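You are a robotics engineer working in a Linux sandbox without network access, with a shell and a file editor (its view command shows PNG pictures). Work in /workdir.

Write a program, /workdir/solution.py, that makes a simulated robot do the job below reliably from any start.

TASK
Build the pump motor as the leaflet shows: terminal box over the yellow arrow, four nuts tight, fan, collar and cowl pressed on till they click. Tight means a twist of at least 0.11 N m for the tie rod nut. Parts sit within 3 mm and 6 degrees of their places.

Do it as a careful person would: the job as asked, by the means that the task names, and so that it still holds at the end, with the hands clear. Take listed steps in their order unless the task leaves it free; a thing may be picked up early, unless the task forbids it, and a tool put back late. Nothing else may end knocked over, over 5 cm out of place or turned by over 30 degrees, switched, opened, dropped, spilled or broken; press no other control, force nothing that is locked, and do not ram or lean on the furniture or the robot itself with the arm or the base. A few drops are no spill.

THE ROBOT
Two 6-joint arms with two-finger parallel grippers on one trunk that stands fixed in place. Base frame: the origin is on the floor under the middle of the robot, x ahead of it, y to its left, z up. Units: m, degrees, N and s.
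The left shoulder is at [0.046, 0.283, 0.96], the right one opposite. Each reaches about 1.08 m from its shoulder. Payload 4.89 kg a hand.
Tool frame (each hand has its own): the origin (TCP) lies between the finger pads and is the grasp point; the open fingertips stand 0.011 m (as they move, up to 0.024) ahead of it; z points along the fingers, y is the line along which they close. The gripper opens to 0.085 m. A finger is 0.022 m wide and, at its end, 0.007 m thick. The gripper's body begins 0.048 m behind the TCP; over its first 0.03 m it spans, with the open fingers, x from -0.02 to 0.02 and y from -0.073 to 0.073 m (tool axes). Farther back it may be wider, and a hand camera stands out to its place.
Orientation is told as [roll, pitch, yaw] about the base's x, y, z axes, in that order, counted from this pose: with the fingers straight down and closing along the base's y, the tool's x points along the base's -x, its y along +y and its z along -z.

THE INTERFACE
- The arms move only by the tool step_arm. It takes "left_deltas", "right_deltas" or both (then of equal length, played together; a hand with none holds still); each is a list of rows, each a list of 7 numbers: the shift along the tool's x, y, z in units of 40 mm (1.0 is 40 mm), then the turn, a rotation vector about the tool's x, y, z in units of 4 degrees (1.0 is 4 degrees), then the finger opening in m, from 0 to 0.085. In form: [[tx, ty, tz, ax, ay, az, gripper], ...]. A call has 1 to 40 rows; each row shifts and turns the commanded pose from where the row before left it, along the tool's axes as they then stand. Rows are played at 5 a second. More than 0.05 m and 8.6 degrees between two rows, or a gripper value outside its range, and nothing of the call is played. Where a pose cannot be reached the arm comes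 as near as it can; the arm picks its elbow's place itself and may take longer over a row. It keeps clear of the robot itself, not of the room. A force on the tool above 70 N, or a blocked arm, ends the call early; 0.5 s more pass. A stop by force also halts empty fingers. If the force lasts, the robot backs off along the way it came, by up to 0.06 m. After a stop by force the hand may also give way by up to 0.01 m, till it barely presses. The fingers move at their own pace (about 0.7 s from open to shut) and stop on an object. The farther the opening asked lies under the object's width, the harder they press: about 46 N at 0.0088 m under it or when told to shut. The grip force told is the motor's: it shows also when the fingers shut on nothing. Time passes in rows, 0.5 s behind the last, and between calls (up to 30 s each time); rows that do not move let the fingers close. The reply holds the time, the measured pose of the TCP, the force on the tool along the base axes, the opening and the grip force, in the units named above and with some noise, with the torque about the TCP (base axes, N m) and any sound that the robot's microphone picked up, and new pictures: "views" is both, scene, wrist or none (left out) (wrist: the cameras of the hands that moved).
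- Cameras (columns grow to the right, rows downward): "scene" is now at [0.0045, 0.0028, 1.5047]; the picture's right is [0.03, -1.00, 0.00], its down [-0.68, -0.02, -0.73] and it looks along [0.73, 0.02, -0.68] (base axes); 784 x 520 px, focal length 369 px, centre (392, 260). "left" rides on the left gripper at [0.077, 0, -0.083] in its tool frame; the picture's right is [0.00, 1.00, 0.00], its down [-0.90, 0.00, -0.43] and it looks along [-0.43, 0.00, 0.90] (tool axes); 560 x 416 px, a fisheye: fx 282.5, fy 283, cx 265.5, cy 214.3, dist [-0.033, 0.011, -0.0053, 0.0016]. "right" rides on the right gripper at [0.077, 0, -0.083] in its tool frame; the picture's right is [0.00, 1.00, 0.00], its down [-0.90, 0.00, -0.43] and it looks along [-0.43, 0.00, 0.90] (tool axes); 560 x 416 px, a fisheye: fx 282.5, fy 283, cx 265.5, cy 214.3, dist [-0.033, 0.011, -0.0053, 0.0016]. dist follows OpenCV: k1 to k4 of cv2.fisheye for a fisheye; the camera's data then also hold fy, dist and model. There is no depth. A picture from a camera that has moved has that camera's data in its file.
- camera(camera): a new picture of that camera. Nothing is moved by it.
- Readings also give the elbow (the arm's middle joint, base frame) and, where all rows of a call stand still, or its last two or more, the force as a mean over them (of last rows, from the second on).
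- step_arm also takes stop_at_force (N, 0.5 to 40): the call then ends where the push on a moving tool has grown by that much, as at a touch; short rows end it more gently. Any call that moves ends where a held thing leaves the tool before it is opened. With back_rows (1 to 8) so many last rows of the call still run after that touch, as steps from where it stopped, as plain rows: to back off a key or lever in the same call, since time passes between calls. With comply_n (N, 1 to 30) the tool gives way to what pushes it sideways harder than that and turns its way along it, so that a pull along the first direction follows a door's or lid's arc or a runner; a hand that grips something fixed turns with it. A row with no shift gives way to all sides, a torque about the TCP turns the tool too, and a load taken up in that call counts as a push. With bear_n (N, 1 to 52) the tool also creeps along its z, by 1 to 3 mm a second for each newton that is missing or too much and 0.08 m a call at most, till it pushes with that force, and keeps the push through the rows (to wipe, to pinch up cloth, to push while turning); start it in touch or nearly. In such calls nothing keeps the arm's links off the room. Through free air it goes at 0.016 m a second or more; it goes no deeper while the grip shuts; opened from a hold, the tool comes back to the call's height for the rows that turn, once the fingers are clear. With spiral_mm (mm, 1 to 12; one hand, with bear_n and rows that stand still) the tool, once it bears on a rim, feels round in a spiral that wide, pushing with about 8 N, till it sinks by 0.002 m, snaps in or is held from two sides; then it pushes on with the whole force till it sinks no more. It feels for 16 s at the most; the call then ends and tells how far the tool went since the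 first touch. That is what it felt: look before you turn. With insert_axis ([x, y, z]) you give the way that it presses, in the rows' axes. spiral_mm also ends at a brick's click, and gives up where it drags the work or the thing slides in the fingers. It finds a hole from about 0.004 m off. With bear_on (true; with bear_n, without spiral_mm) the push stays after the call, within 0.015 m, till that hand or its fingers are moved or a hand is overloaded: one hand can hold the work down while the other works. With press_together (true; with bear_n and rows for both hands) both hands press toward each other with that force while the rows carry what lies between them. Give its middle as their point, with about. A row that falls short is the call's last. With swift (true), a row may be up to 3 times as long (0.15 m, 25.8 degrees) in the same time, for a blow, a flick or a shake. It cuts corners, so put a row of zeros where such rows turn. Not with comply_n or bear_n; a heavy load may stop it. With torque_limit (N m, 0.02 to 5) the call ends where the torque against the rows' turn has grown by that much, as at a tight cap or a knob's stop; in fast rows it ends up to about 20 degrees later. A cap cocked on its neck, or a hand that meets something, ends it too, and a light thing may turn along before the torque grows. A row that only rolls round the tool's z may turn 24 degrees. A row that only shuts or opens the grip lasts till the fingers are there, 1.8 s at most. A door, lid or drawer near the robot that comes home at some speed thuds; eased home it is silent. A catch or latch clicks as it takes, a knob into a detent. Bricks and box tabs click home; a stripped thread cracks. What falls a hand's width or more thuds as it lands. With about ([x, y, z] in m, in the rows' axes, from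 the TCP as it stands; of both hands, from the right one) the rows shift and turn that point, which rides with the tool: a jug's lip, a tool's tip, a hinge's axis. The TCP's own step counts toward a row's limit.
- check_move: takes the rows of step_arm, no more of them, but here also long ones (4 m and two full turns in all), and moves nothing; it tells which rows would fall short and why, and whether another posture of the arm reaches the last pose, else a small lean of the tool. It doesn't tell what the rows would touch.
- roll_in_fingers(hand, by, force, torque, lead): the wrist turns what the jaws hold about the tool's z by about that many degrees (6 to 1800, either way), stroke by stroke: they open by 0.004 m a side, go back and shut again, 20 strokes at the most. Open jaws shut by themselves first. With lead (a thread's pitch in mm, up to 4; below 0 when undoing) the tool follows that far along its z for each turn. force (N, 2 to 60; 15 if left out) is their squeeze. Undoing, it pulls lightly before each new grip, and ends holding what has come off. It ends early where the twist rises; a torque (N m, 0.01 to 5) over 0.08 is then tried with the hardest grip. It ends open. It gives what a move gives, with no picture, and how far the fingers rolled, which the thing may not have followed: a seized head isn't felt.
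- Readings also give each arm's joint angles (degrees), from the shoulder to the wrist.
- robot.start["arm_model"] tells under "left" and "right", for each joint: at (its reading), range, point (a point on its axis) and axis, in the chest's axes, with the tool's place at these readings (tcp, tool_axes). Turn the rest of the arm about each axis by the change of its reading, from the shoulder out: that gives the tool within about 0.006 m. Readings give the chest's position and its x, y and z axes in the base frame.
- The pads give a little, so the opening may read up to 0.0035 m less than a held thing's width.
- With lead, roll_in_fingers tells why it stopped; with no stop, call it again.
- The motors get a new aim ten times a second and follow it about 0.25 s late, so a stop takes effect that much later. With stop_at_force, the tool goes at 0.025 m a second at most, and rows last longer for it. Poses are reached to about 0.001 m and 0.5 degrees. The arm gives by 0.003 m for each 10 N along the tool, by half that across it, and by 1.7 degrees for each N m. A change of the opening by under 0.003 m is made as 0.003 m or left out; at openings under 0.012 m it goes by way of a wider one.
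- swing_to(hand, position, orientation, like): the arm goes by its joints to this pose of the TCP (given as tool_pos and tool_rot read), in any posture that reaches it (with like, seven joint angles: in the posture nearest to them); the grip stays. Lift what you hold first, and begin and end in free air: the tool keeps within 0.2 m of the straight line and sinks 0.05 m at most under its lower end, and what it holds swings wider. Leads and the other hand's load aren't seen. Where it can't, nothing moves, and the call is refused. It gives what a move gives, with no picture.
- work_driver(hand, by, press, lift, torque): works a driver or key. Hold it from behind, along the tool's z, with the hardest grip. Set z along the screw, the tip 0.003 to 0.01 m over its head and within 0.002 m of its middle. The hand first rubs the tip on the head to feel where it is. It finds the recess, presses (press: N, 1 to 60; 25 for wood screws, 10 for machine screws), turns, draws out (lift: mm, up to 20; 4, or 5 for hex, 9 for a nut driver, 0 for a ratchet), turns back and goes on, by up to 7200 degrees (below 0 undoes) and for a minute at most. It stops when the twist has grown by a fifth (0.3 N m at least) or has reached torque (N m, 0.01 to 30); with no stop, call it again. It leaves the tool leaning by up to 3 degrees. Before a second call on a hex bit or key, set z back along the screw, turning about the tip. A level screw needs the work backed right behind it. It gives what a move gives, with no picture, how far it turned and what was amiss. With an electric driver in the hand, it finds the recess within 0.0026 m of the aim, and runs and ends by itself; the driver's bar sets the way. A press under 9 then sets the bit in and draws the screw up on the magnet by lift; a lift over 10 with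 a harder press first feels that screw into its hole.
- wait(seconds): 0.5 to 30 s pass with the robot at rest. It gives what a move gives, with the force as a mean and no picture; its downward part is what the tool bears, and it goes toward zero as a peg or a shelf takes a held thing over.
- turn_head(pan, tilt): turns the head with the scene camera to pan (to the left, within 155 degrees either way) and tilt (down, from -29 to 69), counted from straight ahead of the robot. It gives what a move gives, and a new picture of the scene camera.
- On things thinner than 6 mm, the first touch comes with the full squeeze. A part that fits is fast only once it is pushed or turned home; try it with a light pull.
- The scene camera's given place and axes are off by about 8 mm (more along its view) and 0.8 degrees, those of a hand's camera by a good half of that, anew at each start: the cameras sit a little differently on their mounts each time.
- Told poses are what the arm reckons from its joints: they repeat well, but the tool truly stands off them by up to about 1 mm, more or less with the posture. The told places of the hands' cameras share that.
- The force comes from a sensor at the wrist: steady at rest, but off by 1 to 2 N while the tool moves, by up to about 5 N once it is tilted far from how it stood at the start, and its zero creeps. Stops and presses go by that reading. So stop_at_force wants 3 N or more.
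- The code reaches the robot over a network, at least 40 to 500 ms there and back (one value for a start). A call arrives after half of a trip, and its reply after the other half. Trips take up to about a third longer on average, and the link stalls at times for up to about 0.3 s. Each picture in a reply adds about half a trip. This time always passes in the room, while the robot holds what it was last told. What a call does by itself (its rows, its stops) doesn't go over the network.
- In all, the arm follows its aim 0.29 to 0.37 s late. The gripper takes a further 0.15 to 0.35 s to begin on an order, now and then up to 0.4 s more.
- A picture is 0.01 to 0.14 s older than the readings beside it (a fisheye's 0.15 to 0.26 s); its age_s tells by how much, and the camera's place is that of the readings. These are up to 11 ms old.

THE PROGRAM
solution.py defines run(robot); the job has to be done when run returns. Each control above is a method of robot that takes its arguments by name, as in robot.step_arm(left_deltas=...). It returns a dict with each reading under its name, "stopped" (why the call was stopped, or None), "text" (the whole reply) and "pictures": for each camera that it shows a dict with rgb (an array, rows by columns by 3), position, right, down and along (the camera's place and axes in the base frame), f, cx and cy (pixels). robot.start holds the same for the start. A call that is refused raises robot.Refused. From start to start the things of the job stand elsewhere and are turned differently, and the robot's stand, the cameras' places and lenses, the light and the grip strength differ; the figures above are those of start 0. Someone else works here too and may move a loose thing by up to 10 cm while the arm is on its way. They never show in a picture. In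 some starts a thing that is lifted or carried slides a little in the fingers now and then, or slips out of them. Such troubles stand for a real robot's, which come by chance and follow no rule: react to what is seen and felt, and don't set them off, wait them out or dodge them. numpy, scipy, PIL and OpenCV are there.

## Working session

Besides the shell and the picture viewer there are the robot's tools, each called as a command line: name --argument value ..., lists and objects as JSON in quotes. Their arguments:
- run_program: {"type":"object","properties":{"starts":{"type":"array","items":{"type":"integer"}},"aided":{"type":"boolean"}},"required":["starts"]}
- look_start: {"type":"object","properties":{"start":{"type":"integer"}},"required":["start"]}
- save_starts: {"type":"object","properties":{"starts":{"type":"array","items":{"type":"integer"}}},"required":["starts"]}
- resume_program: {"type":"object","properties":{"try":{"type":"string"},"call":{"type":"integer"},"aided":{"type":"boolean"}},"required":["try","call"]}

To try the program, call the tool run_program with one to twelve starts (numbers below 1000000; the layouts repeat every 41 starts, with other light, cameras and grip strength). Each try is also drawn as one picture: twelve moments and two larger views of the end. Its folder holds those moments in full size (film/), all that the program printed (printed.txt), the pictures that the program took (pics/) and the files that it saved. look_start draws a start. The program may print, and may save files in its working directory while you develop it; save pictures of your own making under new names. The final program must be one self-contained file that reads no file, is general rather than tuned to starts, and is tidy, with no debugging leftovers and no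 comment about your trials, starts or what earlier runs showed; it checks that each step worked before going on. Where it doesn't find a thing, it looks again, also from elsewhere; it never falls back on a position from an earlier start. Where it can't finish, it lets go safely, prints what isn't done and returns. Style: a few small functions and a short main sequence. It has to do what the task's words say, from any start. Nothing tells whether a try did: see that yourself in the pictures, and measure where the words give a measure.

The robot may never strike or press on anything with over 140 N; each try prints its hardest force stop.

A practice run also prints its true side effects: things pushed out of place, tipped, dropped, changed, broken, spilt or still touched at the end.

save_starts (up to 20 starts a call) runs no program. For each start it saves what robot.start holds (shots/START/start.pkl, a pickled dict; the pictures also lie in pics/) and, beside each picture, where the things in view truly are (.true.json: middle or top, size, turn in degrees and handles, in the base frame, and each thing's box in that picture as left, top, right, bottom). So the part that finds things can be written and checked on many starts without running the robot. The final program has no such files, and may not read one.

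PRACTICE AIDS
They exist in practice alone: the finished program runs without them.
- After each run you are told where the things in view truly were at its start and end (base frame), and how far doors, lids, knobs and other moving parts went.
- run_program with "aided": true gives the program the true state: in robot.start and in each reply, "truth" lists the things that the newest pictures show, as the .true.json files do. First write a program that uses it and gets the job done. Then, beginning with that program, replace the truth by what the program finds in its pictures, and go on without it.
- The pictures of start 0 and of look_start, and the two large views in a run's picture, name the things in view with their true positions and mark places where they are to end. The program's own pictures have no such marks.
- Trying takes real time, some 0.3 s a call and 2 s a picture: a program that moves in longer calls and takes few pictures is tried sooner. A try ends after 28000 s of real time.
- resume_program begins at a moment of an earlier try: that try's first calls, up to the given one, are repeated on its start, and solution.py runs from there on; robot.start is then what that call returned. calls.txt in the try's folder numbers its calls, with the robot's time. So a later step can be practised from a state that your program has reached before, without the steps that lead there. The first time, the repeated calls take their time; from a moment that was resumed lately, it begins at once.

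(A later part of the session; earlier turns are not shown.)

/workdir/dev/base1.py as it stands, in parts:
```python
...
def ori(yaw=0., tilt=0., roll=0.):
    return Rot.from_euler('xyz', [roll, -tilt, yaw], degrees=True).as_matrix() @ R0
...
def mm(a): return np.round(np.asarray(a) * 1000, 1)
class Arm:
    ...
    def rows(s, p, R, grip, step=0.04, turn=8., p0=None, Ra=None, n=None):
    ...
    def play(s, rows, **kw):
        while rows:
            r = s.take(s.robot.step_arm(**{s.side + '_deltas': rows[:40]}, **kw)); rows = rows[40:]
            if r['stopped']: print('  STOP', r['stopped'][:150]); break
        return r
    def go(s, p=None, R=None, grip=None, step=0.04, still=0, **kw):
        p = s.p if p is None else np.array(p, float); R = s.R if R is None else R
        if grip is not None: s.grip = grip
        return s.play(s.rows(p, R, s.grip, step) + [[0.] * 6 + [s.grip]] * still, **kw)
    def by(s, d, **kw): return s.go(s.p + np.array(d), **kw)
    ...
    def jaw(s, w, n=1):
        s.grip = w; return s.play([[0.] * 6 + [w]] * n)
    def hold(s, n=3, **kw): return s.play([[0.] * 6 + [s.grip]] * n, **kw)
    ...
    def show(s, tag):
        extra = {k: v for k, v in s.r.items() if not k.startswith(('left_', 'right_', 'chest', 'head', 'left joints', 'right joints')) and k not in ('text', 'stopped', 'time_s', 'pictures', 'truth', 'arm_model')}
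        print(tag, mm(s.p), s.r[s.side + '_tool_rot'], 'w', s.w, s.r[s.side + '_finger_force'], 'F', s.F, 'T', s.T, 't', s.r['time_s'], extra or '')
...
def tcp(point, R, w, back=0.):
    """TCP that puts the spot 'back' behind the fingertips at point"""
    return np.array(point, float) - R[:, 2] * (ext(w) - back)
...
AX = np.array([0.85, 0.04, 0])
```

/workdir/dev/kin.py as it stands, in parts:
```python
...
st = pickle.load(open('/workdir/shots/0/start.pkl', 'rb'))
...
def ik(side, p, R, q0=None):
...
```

View /tmp/m.png

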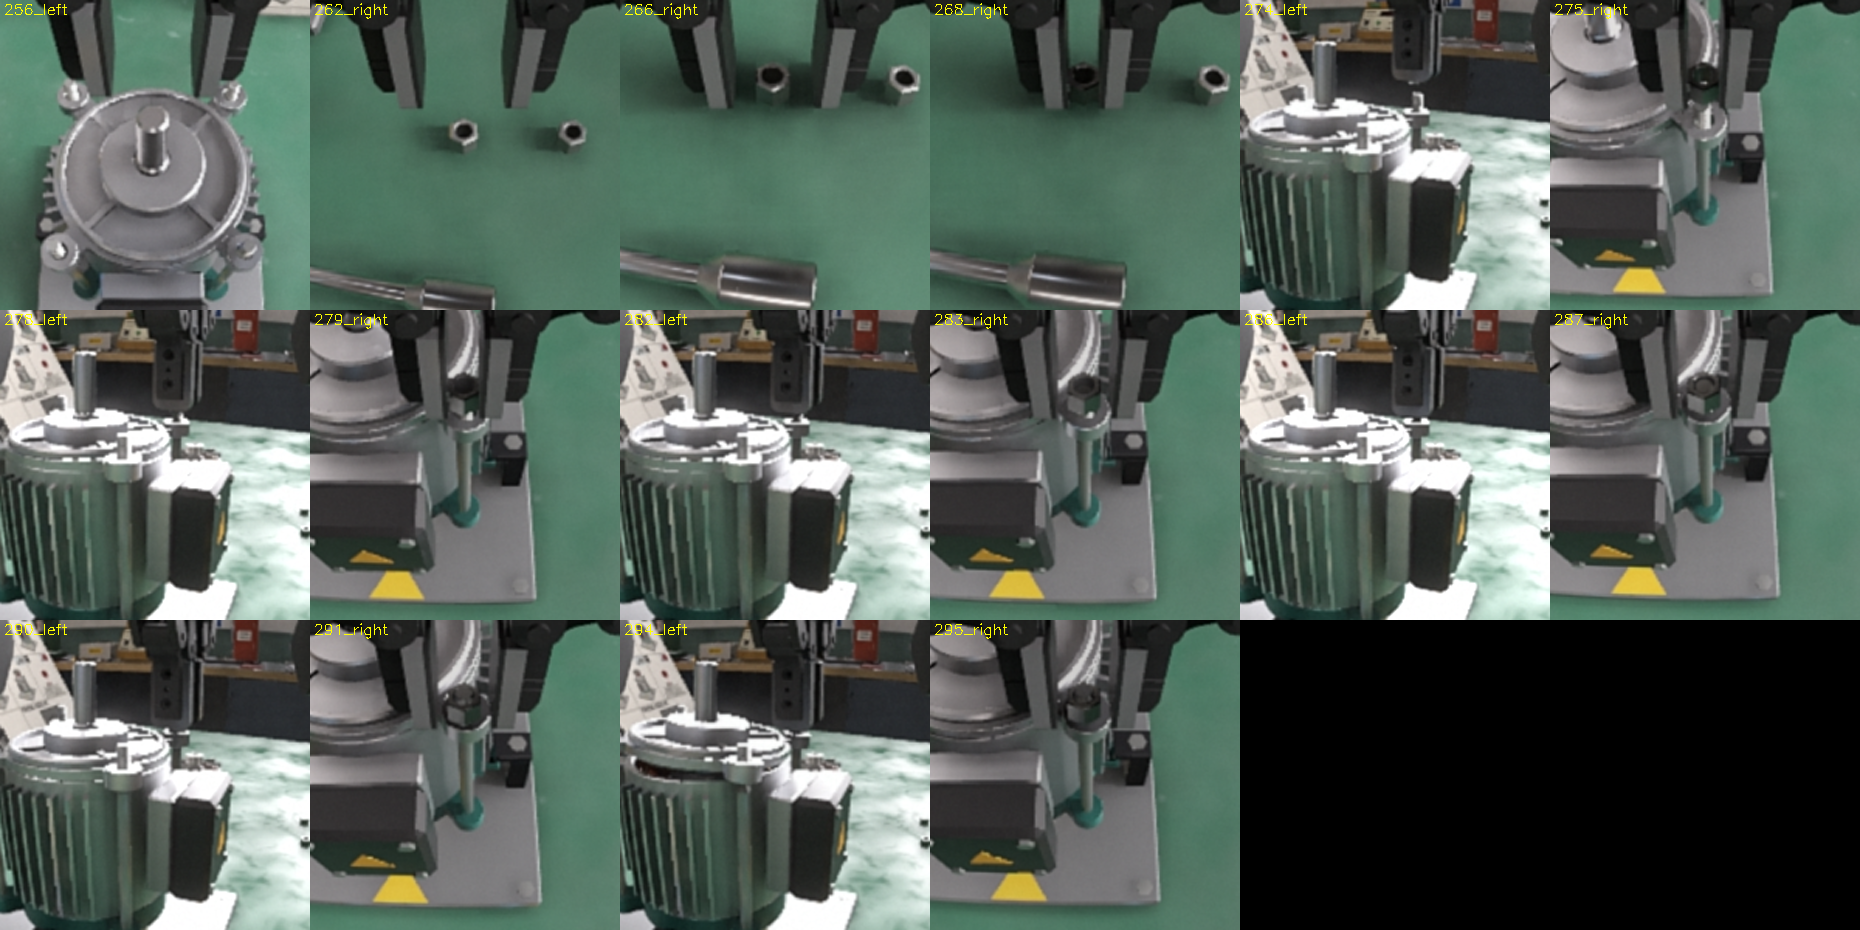

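```bash
cd /workdir; cat > /tmp/t.py <<'EOF'
import sys; sys.path.insert(0,'dev')
import kin, numpy as np
from base1 import ori, tcp, UP, AX
print(kin.st['arm_model']['right']['range'])
for side in ('right','left'):
  for name,d in (('NR',(-1,-1)),('NL',(-1,1)),('FR',(1,-1)),('FL',(1,1))):
    rod=AX+np.array([d[0],d[1],0])*0.0389
    for tilt in (0,12,20,28,35):
        out=[]
        for yaw in range(-120,151,15):
            R=ori(yaw,tilt); p=tcp(rod+UP*0.895,R,0.01)
            q,e=kin.ik(side,p,R,[20,50,0,45,95,90,20+yaw*0.5])
            out.append('%3d'%q[3] if e<0.5 else '  .')
        print(side,name,'%2d'%tilt,' '.join(out))
print('           ',' '.join('%3d'%y for y in range(-120,151,15)))
EOF
python /tmp/t.py
```

```text
[[-170.0, 170.0], [-95.0, 112.0], [0.0, 0.0], [2.0, 164.0], [-66.0, 273.0], [-170.0, 170.0], [-175.0, 175.0]]
right NR  0   .  36  36  36  36  36  36  36  36  36  36  36  36  36  36  36  36   .   .
right NR 12   .   .  19  28  36  42  47  51  54  56  56  56  54  51  47  41   .   .   .
right NR 20   .   .   .  22  36  46  53  59  63  66  67  66  63  59  53  44   .   .   .
right NR 28   .   .   .  13  36  49  58  66  71  74  75  74  71  65  58  47   .   .   .
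right NR 35   .   .   .   .  35  51  62  70  76  79  81  80  76  70  61  49   .   .   .
right NL  0   .   3   3   3   3   3   3   3   3   3   3   2   2   2   2   2   2   .   .
right NL 12   .   .   .   .   .  19  29  35  39  42  43  43  41  37  32  24   .   .   .
right NL 20   .   .   .   .   .  24  37  45  51  54  55  55  53  48  41  30   .   .   .
right NL 28   .   .   .   .   .  28  43  52  59  63  65  64  62  56  48  35   .   .   .
right NL 35   .   .   .   .   .  31  47  57  64  69  71  71  68  62  53  39   .   .   .
right FR  0   .   .   .   .   .   .   .   .   .   .   .   .   .   .   .   .   .   .   .
right FR 12   .   .   .   .   .   .  12  23  28  31  31  30  26  19   .   .   .   .   .
right FR 20   .   .   .   .   .   8  28  37  43  46  47  45  41  34  21   .   .   .   .
right FR 28   .   .   .   .   .  19  37  46  53  56  57  56  51  43  31   .   .   .   .
right FR 35   .   .   .   .   .  25  42  53  59  63  64  63  58  50  37   3   .   .   .
right FL  0   .   .   .   .   .   .   .   .   .   .   .   .   .   .   .   .   .   .   .
right FL 12   .   .   .   .   .   .   .   .   .   .   .   .   .   .   .   .   .   .   .
right FL 20   .   .   .   .   .   .   .   6  23  29  31  29  24  11   .   .   .   .   .
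right FL 28   .   .   .   .   .   .   .  27  38  43  45  44  39  30   7   .   .   .   .
right FL 35   .   .   .   .   .   .  17  36  46  51  54  52  48  39  22   .   .   .   .
left NR  0  36  36  36  36  36  36  36  36  36  36  36  36  36  36  36  36  36  36  36
left NR 12  35  41  47  51  54  56  57  56  55  52  48  43  36  29  19   2   .   .   .
left NR 20  34  44  53  59  63  66  67  66  64  60  54  46  36  23   .   .   .   .   .
left NR 28  32  47  58  66  71  74  75  74  71  66  59  49  36  14   .   .   .   .   .
left NR 35  30  49  61  70  76  80  81  80  76  70  62  51  36   .   .   .   .   .   .
left NL  0  49  49  49  49  49  49  49  49  49  49  49  49  49  49  49  49  49  49  49
left NL 12  47  52  56  60  63  65  66  66  65  63  60  56  51  46  40  34  29  25  22
left NL 20  44  53  61  67  71  74  75  75  73  70  65  59  52  43  33  20   .   .   .
left NL 28  42  54  64  72  78  81  83  82  80  76  70  63  53  41  24   .   .   .   .
left NL 35  39  55  67  76  83  87  88  88  85  80  74  65  53  38  10   .   .   .   .
left FR  0   .   .   .   .   .   .   .   .   .   .   .   .   .   .   .   .   .   .   .
left FR 12   .   .   .  19  26  30  32  31  28  23  13   .   .   .   .   .   .   .   .
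left FR 20   .   .  22  34  41  45  47  46  43  37  28  10   .   .   .   .   .   .   .
left FR 28   .   .  31  44  51  56  57  57  53  47  37  20   .   .   .   .   .   .   .
left FR 35   .   5  37  50  58  63  65  63  60  53  43  25   .   .   .   .   .   .   .
left FL  0  13  13  13  13  13  13  13  13  13  13  13  13  13  13  13  13  13  13  13
left FL 12   .  19  29  36  40  44  45  45  44  41  36  30  20   .   .   .   .   .   .
left FL 20   .  22  36  45  51  55  57  57  55  51  45  36  24   .   .   .   .   .   .
left FL 28   .  23  41  52  59  64  66  66  64  59  52  42  26   .   .   .   .   .   .
left FL 35   .  24  45  57  65  70  72  72  69  64  56  45  28   .   .   .   .   .   .
            -120 -105 -90 -75 -60 -45 -30 -15   0  15  30  45  60  75  90 105 120 135 150
```

```bash
cd /workdir; grep -n roll runs/021_start0/calls.txt; cat dev/base1.py > solution.py; cat >> solution.py <<'EOF'
def run(robot):
    L, A = Arm(robot, 'left'), Arm(robot, 'right')
    def tr():
        return [(t['name'][:8], t['centre'], t['yaw'], t['tilt']) for t in robot.camera(camera='left')['truth'] if t['name'][-3:] in ('nut', 'eld') and t['centre'][2] > 0.8]
    rod = AX + [-0.0389, -0.0389, 0]
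    A.grip = 0.02; print(tr())
    tot = 0
    for s in range(3):
        V = ori(60, 0); A.go(tcp(rod + UP * 0.882, V, 0.01), V, grip=0.02); A.go(tcp(rod + UP * 0.879, V, 0.01), V); A.hold(); A.show('open')
        A.jaw(0.0); A.hold(); A.show('shut')
        for k in range(12):
            A.play([[0, 0, 0, 0, 0, 1.25, 0.]] * 2 + [[0.] * 7] * 3); tot += 10
            print(tot, A.r['right_tool_rot'], A.w, A.F, A.T, A.r.get('sound'), tr() if k % 3 == 2 else '')
            if abs(A.T[2]) > 0.45: A.jaw(0.02); print(tr()); return
        A.jaw(0.02)
EOF
```

```text
234:234 388.9 s roll_in_fingers
237:237 454.7 s roll_in_fingers
240:240 519.8 s roll_in_fingers
243:243 556.4 s roll_in_fingers
```

resume_program --try "021_start0" --call 240 --aided true

```text
start 0: the program ran to its end; ended at 631 s after 67 calls; force stops 0; side effects: none; picture: runs/022_start0/film.png
truly, at the start (base frame, m): wave washer middle [0.73, 0.37, 0.755], turned -90.0 degrees; orange-sealed bearing middle [0.672, 0.224, 0.745], turned -96.0 degrees; orange-sealed bearing middle [0.671, 0.288, 0.745], turned -119.0 degrees; motor rotor middle [0.87, 0.24, 0.825], turned -90.0 degrees; upright stator housing middle [0.864, -0.203, 0.778], turned -109.0 degrees; rear end shield middle [0.828, 0.364, 0.749], turned -100.0 degrees; cooling fan middle [0.889, -0.355, 0.751], turned -91.0 degrees; fan collar middle [0.672, -0.32, 0.744], turned -84.0 degrees; fan cowl middle [1.017, -0.279, 0.765], turned -93.0 degrees; nut driver middle [0.664, -0.013, 0.755], turned -94.0 degrees
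truly, at the end (base frame, m): orange-sealed bearing middle [0.85, 0.039, 0.878], turned -96.0 degrees; motor rotor middle [0.85, 0.04, 0.838], turned -85.0 degrees; upright stator housing middle [0.838, 0.04, 0.83], turned -90.0 degrees; rear end shield middle [0.85, 0.039, 0.881], turned -90.0 degrees; tie rod nut middle [0.811, 0.001, 0.88], turned -91.0 degrees; tie rod nut middle [0.722, -0.154, 0.745], turned -70.0 degrees; tie rod nut middle [0.725, -0.206, 0.745], turned -28.0 degrees; tie rod nut middle [0.701, -0.243, 0.745], turned -85.0 degrees; cooling fan middle [0.889, -0.355, 0.751], turned -91.0 degrees; fan collar middle [0.672, -0.32, 0.744], turned -84.0 degrees; fan cowl middle [1.017, -0.279, 0.765], turned -93.0 degrees; nut driver middle [0.664, -0.013, 0.755], turned -94.0 degrees
 end', [0.85, 0.039, 0.877], -90.0, 5), ('tie rod ', [0.811, 0.001, 0.88], 91.0, 0)]
160 [0.0, -0.1, 20.1] 0.0101 [-0.42 -0.93 -0.36] [0.11 0.03 0.06] None 
170 [0.0, -0.1, 10.1] 0.0101 [-0.06 -0.86  0.29] [0.01 0.02 0.07] None 
180 [0.0, 0.0, 0.0] 0.0101 [-0.46 -1.19  0.54] [ 0.18 -0.03  0.07] None [('rear end', [0.85, 0.039, 0.878], -90.0, 5), ('tie rod ', [0.811, 0.001, 0.88], 61.0, 0)]
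190 [0.0, 0.0, -9.8] 0.0101 [-0.12 -1.19 -0.14] [ 0.15 -0.03  0.07] None 
200 [-0.1, -0.1, -19.8] 0.0101 [ 0.38 -0.93  0.31] [0.12 0.05 0.1 ] None 
210 [-0.1, -0.1, -30.0] 0.0101 [-0.2  -0.38 -0.28] [-0.01 -0.03  0.05] None [('rear end', [0.85, 0.039, 0.878], -90.0, 6), ('tie rod ', [0.811, 0.001, 0.88], 31.0, 0)]
220 [-0.1, -0.1, -40.0] 0.0101 [-0.54 -1.04 -0.27] [ 0.12 -0.15  0.03] None 
230 [-0.2, -0.1, -49.9] 0.0101 [ 0.34 -0.21 -0.39] [ 0.05 -0.04 -0.01] None 
240 [0.1, -0.2, -60.1] 0.0101 [-0.29 -0.64 -0.07] [ 0.01 -0.01  0.05] None [('rear end', [0.85, 0.039, 0.879], -90.0, 7), ('tie rod ', [0.811, 0.001, 0.88], 1.0, 0)]
open [811.5   1.2 903.7] [0.0, 0.2, 60.3] w 0.0199 0.1 F [-0.24 -0.43 -0.19] T [ 0.04 -0.03  0.02] t 600.6 
shut [810.7   1.5 904. ] [0.1, 0.2, 60.4] w 0.0101 45.8 F [-2.8   0.38 -0.22] T [0.13 0.05 0.02] t 604.1 
250 [0.2, 0.2, 50.5] 0.0101 [-4.29  0.89  0.31] [ 0.19 -0.08  0.07] None 
260 [0.1, 0.2, 40.4] 0.0101 [-3.67  1.36 -0.14] [ 0.13 -0.05  0.05] None 
270 [0.2, 0.1, 30.4] 0.0101 [-3.74  1.09  0.49] [0.05 0.01 0.04] None [('rear end', [0.85, 0.039, 0.879], -90.0, 8), ('tie rod ', [0.811, 0.001, 0.88], -29.0, 0)]
280 [0.0, 0.2, 20.4] 0.0101 [-4.    1.38 -0.12] [ 0.13 -0.1   0.03] None 
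290 [0.0, 0.3, 10.5] 0.0101 [-3.65  0.87  0.34] [ 0.17 -0.03  0.05] None 
300 [-0.1, 0.3, 0.5] 0.0101 [-4.7  -1.13 -0.08] [ 0.04 -0.03  0.08] None [('rear end', [0.85, 0.039, 0.88], -90.0, 8), ('tie rod ', [0.811, 0.001, 0.88], -58.0, 0)]
310 [-0.1, 0.3, -9.8] 0.0101 [-4.03 -1.63  0.62] [ 0.14 -0.02  0.09] None 
320 [-0.4, 0.2, -19.5] 0.0101 [-4.18 -1.38  0.13] [0.1  0.18 0.08] None 
330 [-0.4, 0.2, -29.7] 0.0101 [-4.72 -2.   -0.39] [0.28 0.03 0.04] None [('rear end', [0.85, 0.039, 0.881], -90.0, 9), ('tie rod ', [0.811, 0.001, 0.88], -88.0, 0)]
340 [-0.3, -0.2, -39.2] 0.0109 [-1.71 -0.89 -0.4 ] [ 0.03 -0.09  0.32] None 
350 [-0.5, -0.2, -49.5] 0.0112 [-2.88 -1.6   0.24] [ 0.   -0.05  0.21] None 
360 [-0.3, -0.5, -59.7] 0.0115 [-0.8  -3.13 -0.49] [0.05 0.11 0.12] None [('rear end', [0.85, 0.039, 0.881], -90.0, 9), ('tie rod ', [0.811, 0.001, 0.88], -91.0, 0)]
```

```bash
cd /workdir; cut -c1-250 runs/022_start0/printed.txt
```

```text
[('rear end', [0.85, 0.04, 0.874], -89.0, 0), ('tie rod ', [0.811, 0.001, 0.88], -120.0, 0)]
open [8.115e+02 7.000e-01 9.033e+02] [0.1, 0.1, 60.2] w 0.0199 0.1 F [-0.81 -1.14  0.26] T [ 0.15 -0.15 -0.01] t 525.6 
shut [810.9   1.1 903.2] [0.3, 0.1, 59.7] w 0.0101 45.2 F [-3.49  0.68 -0.26] T [-0.04 -0.11  0.01] t 529.0 
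10 [0.2, 0.2, 50.0] 0.0101 [-4.59 -0.99  0.27] [ 0.05 -0.03  0.03] None 
20 [0.1, 0.2, 39.9] 0.0101 [-3.5  -1.55  0.57] [0.11 0.14 0.03] None 
30 [0.1, 0.3, 30.0] 0.0101 [-3.33 -1.15  0.96] [0.11 0.12 0.03] None [('rear end', [0.851, 0.039, 0.874], -90.0, 1), ('tie rod ', [0.811, 0.001, 0.88], -150.0, 0)]
40 [0.0, 0.3, 20.0] 0.0101 [-4.03 -1.36 -0.61] [0.12 0.02 0.01] None 
50 [-0.1, 0.3, 10.0] 0.0101 [-4.29 -1.22  0.05] [ 0.11 -0.02  0.02] None 
60 [-0.1, 0.3, 0.1] 0.0101 [-4.41 -0.8  -0.03] [-0.01 -0.03  0.02] None [('rear end', [0.85, 0.039, 0.875], -90.0, 2), ('tie rod ', [0.811, 0.001, 0.88], -179.0, 0)]
70 [-0.1, 0.2, -10.1] 0.0101 [-3.66 -1.33  0.15] [0.03 0.03 0.03] None 
80 [-0.1, 0.0, -20.1] 0.0101 [-3.27 -1.36  1.04] [ 0.15 -0.07  0.02] None 
90 [-0.2, 0.1, -30.2] 0.0101 [-0.71 -0.99 -0.38] [ 0.13 -0.08  0.02] None [('rear end', [0.85, 0.039, 0.876], -90.0, 3), ('tie rod ', [0.811, 0.001, 0.88], 150.0, 0)]
100 [-0.2, -0.1, -40.0] 0.0101 [-3.33 -1.19 -0.07] [0.   0.04 0.04] None 
110 [-0.3, 0.0, -50.0] 0.0101 [-3.94 -1.64 -0.47] [ 0.15 -0.12  0.04] None 
120 [-0.3, -0.2, -59.8] 0.0101 [-4.21 -1.8  -0.69] [ 0.16 -0.04  0.03] None [('rear end', [0.85, 0.039, 0.876], -90.0, 4), ('tie rod ', [0.811, 0.001, 0.88], 121.0, 0)]
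open [810.6   1.4 903. ] [0.0, 0.0, 59.8] w 0.0199 0.1 F [-0.81 -0.25 -0.23] T [ 0.02 -0.1   0.02] t 562.9 
shut [810.6   1.4 903. ] [0.0, 0.0, 59.8] w 0.0101 45.8 F [-0.65 -0.46 -0.05] T [ 0.   -0.08  0.01] t 566.3 
130 [-0.1, 0.0, 49.9] 0.0101 [-0.55 -1.39 -0.31] [ 0.18 -0.08  0.06] None 
140 [-0.1, 0.0, 40.0] 0.0101 [-0.42 -0.84  0.59] [0.11 0.02 0.06] None 
150 [-0.1, -0.1, 29.9] 0.0101 [-0.61 -0.44  0.26] [ 0.05 -0.06  0.06] None [('rear end', [0.85, 0.039, 0.877], -90.0, 5), ('tie rod ', [0.811, 0.001, 0.88], 91.0, 0)]
160 [0.0, -0.1, 20.1] 0.0101 [-0.42 -0.93 -0.36] [0.11 0.03 0.06] None 
170 [0.0, -0.1, 10.1] 0.0101 [-0.06 -0.86  0.29] [0.01 0.02 0.07] None 
180 [0.0, 0.0, 0.0] 0.0101 [-0.46 -1.19  0.54] [ 0.18 -0.03  0.07] None [('rear end', [0.85, 0.039, 0.878], -90.0, 5), ('tie rod ', [0.811, 0.001, 0.88], 61.0, 0)]
190 [0.0, 0.0, -9.8] 0.0101 [-0.12 -1.19 -0.14] [ 0.15 -0.03  0.07] None 
200 [-0.1, -0.1, -19.8] 0.0101 [ 0.38 -0.93  0.31] [0.12 0.05 0.1 ] None 
210 [-0.1, -0.1, -30.0] 0.0101 [-0.2  -0.38 -0.28] [-0.01 -0.03  0.05] None [('rear end', [0.85, 0.039, 0.878], -90.0, 6), ('tie rod ', [0.811, 0.001, 0.88], 31.0, 0)]
220 [-0.1, -0.1, -40.0] 0.0101 [-0.54 -1.04 -0.27] [ 0.12 -0.15  0.03] None 
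230 [-0.2, -0.1, -49.9] 0.0101 [ 0.34 -0.21 -0.39] [ 0.05 -0.04 -0.01] None 
240 [0.1, -0.2, -60.1] 0.0101 [-0.29 -0.64 -0.07] [ 0.01 -0.01  0.05] None [('rear end', [0.85, 0.039, 0.879], -90.0, 7), ('tie rod ', [0.811, 0.001, 0.88], 1.0, 0)]
open [811.5   1.2 903.7] [0.0, 0.2, 60.3] w 0.0199 0.1 F [-0.24 -0.43 -0.19] T [ 0.04 -0.03  0.02] t 600.6 
shut [810.7   1.5 904. ] [0.1, 0.2, 60.4] w 0.0101 45.8 F [-2.8   0.38 -0.22] T [0.13 0.05 0.02] t 604.1 
250 [0.2, 0.2, 50.5] 0.0101 [-4.29  0.89  0.31] [ 0.19 -0.08  0.07] None 
260 [0.1, 0.2, 40.4] 0.0101 [-3.67  1.36 -0.14] [ 0.13 -0.05  0.05] None 
270 [0.2, 0.1, 30.4] 0.0101 [-3.74  1.09  0.49] [0.05 0.01 0.04] None [('rear end', [0.85, 0.039, 0.879], -90.0, 8), ('tie rod ', [0.811, 0.001, 0.88], -29.0, 0)]
280 [0.0, 0.2, 20.4] 0.0101 [-4.    1.38 -0.12] [ 0.13 -0.1   0.03] None 
290 [0.0, 0.3, 10.5] 0.0101 [-3.65  0.87  0.34] [ 0.17 -0.03  0.05] None 
300 [-0.1, 0.3, 0.5] 0.0101 [-4.7  -1.13 -0.08] [ 0.04 -0.03  0.08] None [('rear end', [0.85, 0.039, 0.88], -90.0, 8), ('tie rod ', [0.811, 0.001, 0.88], -58.0, 0)]
310 [-0.1, 0.3, -9.8] 0.0101 [-4.03 -1.63  0.62] [ 0.14 -0.02  0.09] None 
320 [-0.4, 0.2, -19.5] 0.0101 [-4.18 -1.38  0.13] [0.1  0.18 0.08] None 
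330 [-0.4, 0.2, -29.7] 0.0101 [-4.72 -2.   -0.39] [0.28 0.03 0.04] None [('rear end', [0.85, 0.039, 0.881], -90.0, 9), ('tie rod ', [0.811, 0.001, 0.88], -88.0, 0)]
340 [-0.3, -0.2, -39.2] 0.0109 [-1.71 -0.89 -0.4 ] [ 0.03 -0.09  0.32] None 
350 [-0.5, -0.2, -49.5] 0.0112 [-2.88 -1.6   0.24] [ 0.   -0.05  0.21] None 
360 [-0.3, -0.5, -59.7] 0.0115 [-0.8  -3.13 -0.49] [0.05 0.11 0.12] None [('rear end', [0.85, 0.039, 0.881], -90.0, 9), ('tie rod ', [0.811, 0.001, 0.88], -91.0, 0)]
```

```bash
cd /workdir; grep -h "STOP" runs/0*/printed.txt | sed 's/row [0-9]*/row N/' | sort | uniq -c | sort -rn | head -5; cat dev/base1.py > solution.py; cat >> solution.py <<'EOF'
def run(robot):
    rng = np.random.default_rng(0)
    for side, base, tilt in (('left', 0, 0), ('right', 30, 33)):
        A = Arm(robot, side); cp, cR = A.p.copy(), A.R.copy()
        def to(p, R, step=0.04, still=0):
            nonlocal cp, cR
            A.play(A.rows(p, R, 0.085, step, p0=cp, Ra=cR) + [[0.] * 6 + [0.085]] * still); cp, cR = p, R
            return '%s %s' % (mm(A.p - p), np.round(Rot.from_matrix(A.R @ R.T).as_rotvec(degrees=True), 1))
        for i in range(7):
            p = np.array([0.84, 0.04, 0.93]) + rng.uniform(-0.03, 0.03, 3); R = ori(base + rng.uniform(-40, 40), tilt)
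            a = to(p + UP * 0.012, R); b = to(p + UP * 0.012, R, still=2); c = to(p + UP * 0.008, R); d = to(p + UP * 0.004, R, step=0.001);  e = to(p - UP * 0.006, R)
            print(side, a, '| still', b, '| hop4', c, '| slow', d, '| hop10', e)
        to(np.array([0.6, 0.25 if side == 'left' else -0.25, 1.0]), ori())
    A = Arm(robot, 'left'); A.hold()
    A.go([0.62, 0.45, 0.80], ori(), grip=0.); A.go([0.62, 0.45, 0.75], ori(), step=0.004, stop_at_force=4); print(A.r['stopped'])
    A.by([0, 0, 0.03])
EOF
```

```text
     11   STOP stopped in row N (right hand): the force on the tool changed by as much as was asked; the commanded pose now lies on the row's line, as far along as t
      6 STOP stopped in row N (right hand): the force on the tool changed by as much as was asked; the commanded pose now lies on the row's line, as far along as the tool got
      4   STOP stopped in row N (right hand): the held thing left the tool; the commanded pose is now the measured one
      3   STOP stopped in row N (right hand): the force on the tool changed by as much as was asked; the commanded pose now lies on the row's line, as far along as 
      3   STOP stopped in row N (left hand): the force on the tool changed by as much as was asked; the commanded pose now lies on the row's line, as far along as t
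```

run_program --starts '[3]' --aided true

```text
start 3: the program ran to its end; ended at 107 s after 76 calls; force stops 0; side effects: none; picture: runs/023_start3/film.png
truly, at the start (base frame, m): wave washer middle [0.73, 0.37, 0.755], turned -90.0 degrees; orange-sealed bearing middle [0.781, 0.16, 0.745], turned -58.0 degrees; orange-sealed bearing middle [0.648, 0.227, 0.745], turned -55.0 degrees; motor rotor middle [0.87, 0.24, 0.825], turned -90.0 degrees; upright stator housing middle [0.859, -0.109, 0.778], turned -78.0 degrees; rear end shield middle [0.913, 0.416, 0.749], turned -56.0 degrees; cooling fan middle [0.839, -0.241, 0.751], turned -112.0 degrees; fan collar middle [0.783, -0.333, 0.744], turned -77.0 degrees; fan cowl middle [1.007, -0.291, 0.765], turned -105.0 degrees; nut driver middle [0.639, 0.048, 0.755], turned -85.0 degrees
truly, at the end (base frame, m): wave washer middle [0.73, 0.37, 0.755], turned -90.0 degrees; orange-sealed bearing middle [0.781, 0.16, 0.745], turned -58.0 degrees; orange-sealed bearing middle [0.648, 0.227, 0.745], turned -55.0 degrees; motor rotor middle [0.87, 0.24, 0.825], turned -90.0 degrees; upright stator housing middle [0.859, -0.109, 0.778], turned -78.0 degrees; rear end shield middle [0.913, 0.416, 0.749], turned -56.0 degrees; tie rod nut middle [0.762, -0.042, 0.745], turned -61.0 degrees; tie rod nut middle [0.763, -0.086, 0.745], turned -109.0 degrees; tie rod nut middle [0.636, -0.132, 0.745], turned -28.0 degrees; tie rod nut middle [0.705, -0.228, 0.745], turned -30.0 degrees; cooling fan middle [0.839, -0.241, 0.751], turned -112.0 degrees; fan collar middle [0.783, -0.333, 0.744], turned -77.0 degrees; fan cowl middle [1.007, -0.291, 0.765], turned -105.0 degrees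; nut driver middle [0.639, 0.048, 0.755], turned -85.0 degrees
1.9] | still [-3.7  8.3 -1.6] [-0.2 -0.1 -1.9] | hop4 [-3.7  7.4 -2.1] [-0.2 -0.1 -1.9] | slow [-3.5  7.2 -2.1] [-0.2 -0.1 -1.9] | hop10 [-3.6  7.3 -1.7] [-0.2 -0.1 -1.9]
left [-2.4  7.1 -2.1] [-0.1 -0.1 -1.6] | still [-2.4  7.  -2.1] [-0.1 -0.1 -1.7] | hop4 [-2.4  7.  -1.8] [-0.1 -0.1 -1.7] | slow [-2.3  7.  -2. ] [-0.1 -0.1 -1.7] | hop10 [-2.5  6.9 -2.2] [-0.1 -0.1 -1.7]
left [-3.4  8.9 -2.1] [-0.1 -0.3 -1.9] | still [-3.3  8.9 -2.3] [-0.1 -0.2 -2. ] | hop4 [-3.2  8.9 -2.5] [-0.1 -0.2 -2. ] | slow [-2.9  8.7 -2. ] [-0.1 -0.2 -2. ] | hop10 [-3.3  8.9 -2.3] [-0.1 -0.2 -2. ]
left [-3.4  7.7 -2.2] [-0.1  0.1 -1.8] | still [-3.4  7.8 -2.1] [-0.1  0.1 -1.9] | hop4 [-3.3  7.6 -1.9] [-0.1  0.1 -1.9] | slow [-3.3  7.8 -1.7] [-0.1  0.1 -1.9] | hop10 [-3.3  7.4 -2. ] [-0.1  0.1 -1.9]
right [-0.7 -0.  -0.6] [-0.2  0.2  0. ] | still [-0.6 -0.4 -0.7] [0.  0.  0.1] | hop4 [-0.  -0.3 -0.5] [0.  0.  0.1] | slow [-0.2 -0.3 -0.5] [0.  0.  0.1] | hop10 [-0.2 -0.1 -0.5] [0.  0.  0.1]
right [0.3 0.3 0.1] [ 0.2  0.  -0.1] | still [0.6 0.2 0.1] [ 0.1  0.  -0.2] | hop4 [ 0.5  0.1 -0.4] [ 0.1  0.  -0.2] | slow [ 0.3  0.2 -0.1] [ 0.1  0.  -0.2] | hop10 [ 0.2  0.1 -0.3] [ 0.1  0.  -0.2]
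right [ 0.   0.7 -0.4] [-0.1  0.2  0.1] | still [ 0.1  0.7 -0.3] [-0.   0.1  0.1] | hop4 [ 0.2  0.6 -0.5] [-0.   0.   0.1] | slow [ 0.2  0.6 -0.2] [-0.   0.1  0.1] | hop10 [ 0.1  0.4 -0.9] [-0.   0.1  0.1]
right [ 0.6  0.5 -0.6] [-0.  -0.   0.2] | still [ 0.6  0.5 -0.6] [-0.   0.1  0.2] | hop4 [ 0.7  0.5 -0.8] [-0.   0.1  0.2] | slow [ 0.8  0.5 -1. ] [-0.   0.1  0.2] | hop10 [ 0.8  0.6 -0.4] [-0.   0.1  0.2]
right [ 0.6  0.4 -0.4] [ 0.1 -0.1  0.1] | still [ 0.7  0.2 -0.4] [ 0.1 -0.   0.1] | hop4 [ 0.8  0.2 -0.4] [ 0.1 -0.   0.1] | slow [ 0.8  0.1 -0.6] [ 0.1 -0.   0.1] | hop10 [ 0.8  0.3 -0.5] [ 0.1 -0.   0.1]
right [ 1.1 -0.2 -0.1] [0.1 0.1 0.2] | still [ 1.1 -0.1 -0.3] [0.1 0.1 0.3] | hop4 [ 1.1  0.2 -0.5] [0.1 0.1 0.3] | slow [ 1.3  0.1 -0.6] [0.1 0.1 0.3] | hop10 [ 1.2  0.2 -0.6] [0.1 0.1 0.3]
right [ 0.9  0.5 -1.1] [0.1 0.2 0. ] | still [ 0.7  0.7 -1. ] [0.1 0.1 0. ] | hop4 [ 1.4  0.9 -1.2] [0.1 0.1 0. ] | slow [ 1.5  0.7 -0.6] [0.1 0.1 0. ] | hop10 [ 1.6  0.8 -0.8] [0.1 0.1 0. ]
  STOP stopped in row 12 (left hand): the force on the tool changed by as much as was asked; the commanded pose now lies on the row's line, as far along as t
stopped in row 12 (left hand): the force on the tool changed by as much as was asked; the commanded pose now lies on the row's line, as far along as the tool got
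```

```bash
cd /workdir; cut -c1-350 runs/023_start3/printed.txt | head -3
```

```text
left [-0.8  0.  -0.2] [0.2 0.2 0.2] | still [-0.6  0.  -0.2] [0.1 0.2 0.2] | hop4 [-0.4 -0.1 -0.4] [0.1 0.2 0.2] | slow [-0.4  0.1  0. ] [0.1 0.2 0.2] | hop10 [-0.3 -0.2  0. ] [0.1 0.2 0.2]
left [0.1 0.  0.2] [-0.1 -0.   0.2] | still [0.3 0.1 0.1] [0.  0.  0.1] | hop4 [0.  0.3 0. ] [0.  0.  0.1] | slow [0.3 0.3 0.1] [0.  0.  0.1] | hop10 [0.3 0.3 0.2] [0.  0.  0.1]
left [-0.4  0.2 -0.2] [-0.1 -0.  -0.2] | still [-0.4  0.1 -0.2] [-0.1 -0.  -0.1] | hop4 [-0.2 -0.  -0.3] [-0.1 -0.  -0.1] | slow [-0.3  0.1  0.2] [-0.1 -0.  -0.1] | hop10 [-0.2 -0.  -0.2] [-0.1 -0.  -0.1]
```

```bash
cd /workdir; cut -c1-250 runs/023_start3/printed.txt | sed -n 4,6p; python - <<'EOF'
import numpy as np
rng = np.random.default_rng(0)
for i in range(7): print(np.array([0.84, 0.04, 0.93]) + rng.uniform(-0.03, 0.03, 3), rng.uniform(-40,40))
EOF
```

```text
left [-3.7  8.  -1.9] [-0.2 -0.1 -1.9] | still [-3.7  8.3 -1.6] [-0.2 -0.1 -1.9] | hop4 [-3.7  7.4 -2.1] [-0.2 -0.1 -1.9] | slow [-3.5  7.2 -2.1] [-0.2 -0.1 -1.9] | hop10 [-3.6  7.3 -1.7] [-0.2 -0.1 -1.9]
left [-2.4  7.1 -2.1] [-0.1 -0.1 -1.6] | still [-2.4  7.  -2.1] [-0.1 -0.1 -1.7] | hop4 [-2.4  7.  -1.8] [-0.1 -0.1 -1.7] | slow [-2.3  7.  -2. ] [-0.1 -0.1 -1.7] | hop10 [-2.5  6.9 -2.2] [-0.1 -0.1 -1.7]
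left [-3.4  8.9 -2.1] [-0.1 -0.3 -1.9] | still [-3.3  8.9 -2.3] [-0.1 -0.2 -2. ] | hop4 [-3.2  8.9 -2.5] [-0.1 -0.2 -2. ] | slow [-2.9  8.7 -2. ] [-0.1 -0.2 -2. ] | hop10 [-3.3  8.9 -2.3] [-0.1 -0.2 -2. ]
[0.8482177  0.0261872  0.90245841] -38.67778915771767
[0.85879621 0.06476533 0.93639815] 18.359724878719874
[0.8426175  0.06610435 0.94895121] -39.780919986388156
[0.86144426 0.01201513 0.94377933] -25.94755035179528
[0.86179074 0.04248767 0.91798271] -6.185022304187328
[0.81169918 0.017457   0.94023746] 11.775160925940007
[0.84692311 0.03302065 0.9598326 ] 38.46682710209841
```

```bash
cd /workdir; cat > dev/base2.py <<'EOF'
import sys, pickle, time
sys.path.insert(0, '/workdir/dev')
import numpy as np, cv2
from scipy.spatial.transform import Rotation as Rot
from cam import *
R0 = np.diag([-1., 1., -1.]); UP = np.array([0, 0, 1.]); TABLE = 0.74
AX = np.array([0.85, 0.04, 0])
def ori(yaw=0., tilt=0., spin=0.):
    return Rot.from_euler('zyz', [spin, -tilt, yaw], degrees=True).as_matrix() @ R0
def dirn(yaw): return np.array([np.cos(np.radians(yaw)), np.sin(np.radians(yaw)), 0])
def ext(w): return float(np.sqrt(0.057 ** 2 - (w / 2 - 0.006) ** 2) - 0.033)
def mm(a): return np.round(np.asarray(a) * 1000, 1).tolist()
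def tcp(point, R, w, edge=0.):
    return np.array(point, float) - R[:, 2] * ext(w) - R[:, 0] * edge
class Arm:
    def __init__(s, robot, side):
        s.robot, s.side = robot, side
        s.take(robot.start); s.grip = 0.085; s.aim, s.aimR = s.p, s.R
    def take(s, r):
        s.r = r
        s.p = np.array(r[s.side + '_tool_pos'], float)
        s.R = Rot.from_euler('xyz', r[s.side + '_tool_rot'], degrees=True).as_matrix() @ R0; s.w = r[s.side + '_gripper_width']
        s.F = np.array(r.get(s.side + '_mean force', r[s.side + '_ft_force'])); s.T = np.array(r[s.side + '_torque'])
        return r
    def row(s, p, R):
        r = [*(s.aimR.T @ (p - s.aim) / 0.04), *(Rot.from_matrix(s.aimR.T @ R).as_rotvec(degrees=True) / 4), s.grip]
        s.aim, s.aimR = p, R
        return [float(x) for x in r]
    def line(s, p, R, step=0.04, turn=8.):
        p0, Ra = s.aim, s.aimR
        rv = Rot.from_matrix(Ra.T @ R).as_rotvec()
        n = int(max(1, np.ceil(np.linalg.norm(p - p0) / step - 1e-6), np.ceil(np.degrees(np.linalg.norm(rv)) / turn)))
        return [s.row(p0 + (p - p0) * i / n, Ra @ Rot.from_rotvec(rv * i / n).as_matrix()) for i in range(1, n + 1)]
    def still(s, n): return [[0.] * 6 + [s.grip]] * n
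    def play(s, rows, free=True, **kw):
        while rows:
            r = s.take(s.robot.step_arm(**{s.side + '_deltas': rows[:40]}, **kw)); rows = rows[40:]
            if r['stopped']: print('  STOP', r['stopped'][:200]); break
        k = 1. if r['stopped'] or 'bear_n' in kw else 0. if not free else 1. if np.linalg.norm(s.p - s.aim) > 0.002 else 0.4
        s.aim = s.aim + k * (s.p - s.aim); s.aimR = s.aimR @ Rot.from_rotvec(k * Rot.from_matrix(s.aimR.T @ s.R).as_rotvec()).as_matrix()
        return r
    def go(s, p=None, R=None, grip=None, step=0.04, still=0, turn=8., **kw):
        p = s.aim if p is None else np.array(p, float); R = s.aimR if R is None else R
        if grip is not None: s.grip = grip
        return s.play(s.line(p, R, step, turn) + s.still(still), **kw)
    def by(s, d, **kw): return s.go(s.aim + np.array(d), **kw)
    def fine(s, p, R, **kw):
        p = np.array(p, float)
        s.go(p + UP * 0.006, R, **kw); s.go(p + UP * 0.003, R); s.go(p, R, still=1)
    def jaw(s, w, n=1):
        s.grip = w; return s.play(s.still(n), free=False)
    def hold(s, n=3, **kw): return s.play(s.still(n), free=False, **kw)
    def look(s): return s.robot.camera(camera=s.side)['pictures'][s.side]
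    def show(s, tag):
        extra = {k: v for k, v in s.r.items() if not k.startswith(('left_', 'right_', 'chest', 'head', 'left joints', 'right joints')) and k not in ('text', 'stopped', 'time_s', 'pictures', 'truth', 'arm_model')}
        print(tag, mm(s.p), 'err', mm(s.p - s.aim), s.r[s.side + '_tool_rot'], 'w', s.w, s.r[s.side + '_finger_force'], 'F', s.F.tolist(), 'T', s.T.tolist(), 't', s.r['time_s'], extra or '')
EOF
cat dev/base2.py > solution.py; cat >> solution.py <<'EOF'
TILT = 33
def npose(P, yaw):
    R = ori(yaw, TILT); return tcp(P - dirn(yaw) * 0.0015, R, 0.01, 0.011), R
def arc(A, P, y0, y1, turn, dz=0.):
    n = int(np.ceil(abs(y1 - y0) / turn))
    return [A.row(*npose(P + UP * dz * k / n, y0 + (y1 - y0) * k / n)) for k in range(1, n + 1)]
def run(robot):
    L, A = Arm(robot, 'left'), Arm(robot, 'right')
    def tr(cam='right'):
        return [(t['name'][:8], t['centre'], t['yaw'], t['tilt']) for t in robot.camera(camera=cam)['truth'] if t['name'][-3:] in ('nut', 'eld') and t['centre'][2] > 0.8]
    L.go([0.70, 0.25, 0.99], ori(-10, 10), grip=0.085)
    nuts = [(0.719, -0.113, -115), (0.722, -0.154, -70), (0.725, -0.206, -28), (0.701, -0.243, -85)]
    for (x, y, a), d, sw in zip(nuts, [(1, 1), (-1, -1), (1, -1), (-1, 1)], (8, 12, 15, 20)):
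        yaw = (a + 10) % 60 - 10
        p, G = npose(np.array([x, y, 0.743]), yaw)
        A.go([0.72, -0.15, 0.95], G); A.go(p + UP * 0.03, G, grip=0.022); A.fine(p, G); A.jaw(0.); A.show('nut'); A.look()
        rod = AX + np.array([*d, 0]) * 0.0389
        A.by([0, 0, 0.19]); p, G = npose(rod + UP * 0.925, 96); A.go(p, G); A.fine(*npose(rod + UP * 0.892, 96)); A.show('above'); print(tr())
        A.go(*npose(rod + UP * 0.880, 96), step=0.001, stop_at_force=3); A.hold(); A.show('down'); print(tr())
        P = rod + UP * 0.8845
        for k in range(17):
            A.grip = 0.; rows = ([] if k == 0 else A.still(1)) + arc(A, P, 96, -24, sw, -0.00033) + A.still(1); P = P - UP * 0.00033
            A.play(rows, free=False, swift=sw > 8.5)
            if k in (0, 1, 8, 16): A.show('  turned %d' % k)
            A.grip = 0.021; A.play(A.still(1) + arc(A, P, -24, 96, 20) + A.still(1), swift=True)
            if k in (0, 2, 8, 16): A.show('  back'); print(tr())
        A.by([0, 0, 0.05])
EOF
```

```text
(no output)
```

resume_program --try "020_start0" --call 212 --aided true

```text
start 0: the program crashed; ended at 837 s after 187 calls; force stops 0; side effects: none; picture: runs/024_start0/film.png
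truly, at the start (base frame, m): wave washer middle [0.73, 0.37, 0.755], turned -90.0 degrees; orange-sealed bearing middle [0.672, 0.224, 0.745], turned -96.0 degrees; orange-sealed bearing middle [0.671, 0.288, 0.745], turned -119.0 degrees; motor rotor middle [0.87, 0.24, 0.825], turned -90.0 degrees; upright stator housing middle [0.864, -0.203, 0.778], turned -109.0 degrees; rear end shield middle [0.828, 0.364, 0.749], turned -100.0 degrees; cooling fan middle [0.889, -0.355, 0.751], turned -91.0 degrees; fan collar middle [0.672, -0.32, 0.744], turned -84.0 degrees; fan cowl middle [1.017, -0.279, 0.765], turned -93.0 degrees; nut driver middle [0.664, -0.013, 0.755], turned -94.0 degrees
truly, at the end (base frame, m): motor rotor middle [0.85, 0.04, 0.838], turned -86.0 degrees; upright stator housing middle [0.838, 0.039, 0.83], turned -90.0 degrees; rear end shield middle [0.85, 0.04, 0.873], turned -90.0 degrees; tie rod nut middle [0.889, 0.079, 0.881], turned 96.0 degrees; tie rod nut middle [0.811, 0.001, 0.881], turned 156.0 degrees; tie rod nut middle [0.889, 0.001, 0.881], turned 156.0 degrees; tie rod nut middle [0.623, -0.278, 0.745], turned -97.0 degrees; cooling fan middle [0.889, -0.355, 0.751], turned -91.0 degrees; fan collar middle [0.672, -0.32, 0.744], turned -84.0 degrees; fan cowl middle [1.017, -0.279, 0.765], turned -93.0 degrees; nut driver middle [0.664, -0.013, 0.755], turned -94.0 degrees
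3, 0.2, -0.2] [0.1, -33.0, 96.1] w 0.0 36.3 F [-1.1, -1.6, 0.6] T [0.1, -0.12, -0.07] t 822.2 
[('rear end', [0.85, 0.04, 0.873], -90.0, 0), ('tie rod ', [0.889, 0.079, 0.881], 96.0, 0), ('tie rod ', [0.811, 0.001, 0.881], 156.0, 0), ('tie rod ', [0.889, 0.001, 0.881], 156.0, 0)]
  STOP stopped in row 10 (right hand): the force on the tool changed by as much as was asked; the commanded pose now lies on the row's line, as far along as the tool got
down [811.7, 73.0, 911.7] err [0.0, 0.2, 0.2] [-0.4, -32.9, 96.4] w 0.0 36.4 F [-0.87, -1.58, 0.23] T [0.08, -0.09, -0.05] t 827.0 
[('rear end', [0.85, 0.04, 0.873], -90.0, 0), ('tie rod ', [0.889, 0.079, 0.881], 96.0, 0), ('tie rod ', [0.811, 0.001, 0.881], 156.0, 0), ('tie rod ', [0.889, 0.001, 0.881], 156.0, 0)]
  turned 0 [805.1, 81.1, 911.4] err [-1.1, 0.0, 1.1] [0.3, -32.9, -24.4] w 0.0 36.7 F [-4.2, -1.5, 3.1] T [-0.02, -0.18, 0.08] t 829.8 
  back [811.0, 74.4, 910.2] err [-0.4, 0.5, -0.0] [0.2, -33.2, 95.6] w 0.0207 0.1 F [-0.1, -1.6, -0.4] T [0.18, 0.01, 0.0] t 833.0 
[('rear end', [0.85, 0.04, 0.873], -90.0, 0), ('tie rod ', [0.889, 0.079, 0.881], 96.0, 0), ('tie rod ', [0.811, 0.001, 0.881], 156.0, 0), ('tie rod ', [0.889, 0.001, 0.881], 156.0, 0)]
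  STOP stopped in row 4 (right hand): the held thing left the tool; the commanded pose is now the measured one
  turned 1 [807.1, 73.7, 911.8] err [0.0, 0.0, 0.0] [0.0, -33.1, 40.2] w 0.0 36.6 F [-1.6, -2.3, 1.2] T [0.14, -0.17, 0.02] t 836.5 {'stopped in row 4 (right hand)': 'the held thing left the tool; the commanded pose is now the measured one'}
Traceback (most recent call last):
  File "solution.py", line 81, in run
    A.grip = 0.021; A.play(A.still(1) + arc(A, P, -24, 96, 20) + A.still(1), swift=True)
                    ~~~~~~^^^^^^^^^^^^^^^^^^^^^^^^^^^^^^^^^^^^^^^^^^^^^^^^^^^^^^^^^^^^^^
  File "solution.py", line 37, in play
    r = s.take(s.robot.step_arm(**{s.side + '_deltas': rows[:40]}, **kw)); rows = rows[40:]
               ~~~~~~~~~~~~~~~~^^^^^^^^^^^^^^^^^^^^^^^^^^^^^^^^^^^^^^^^^
Refused: row 2 steps farther than a row can; nothing moved
```

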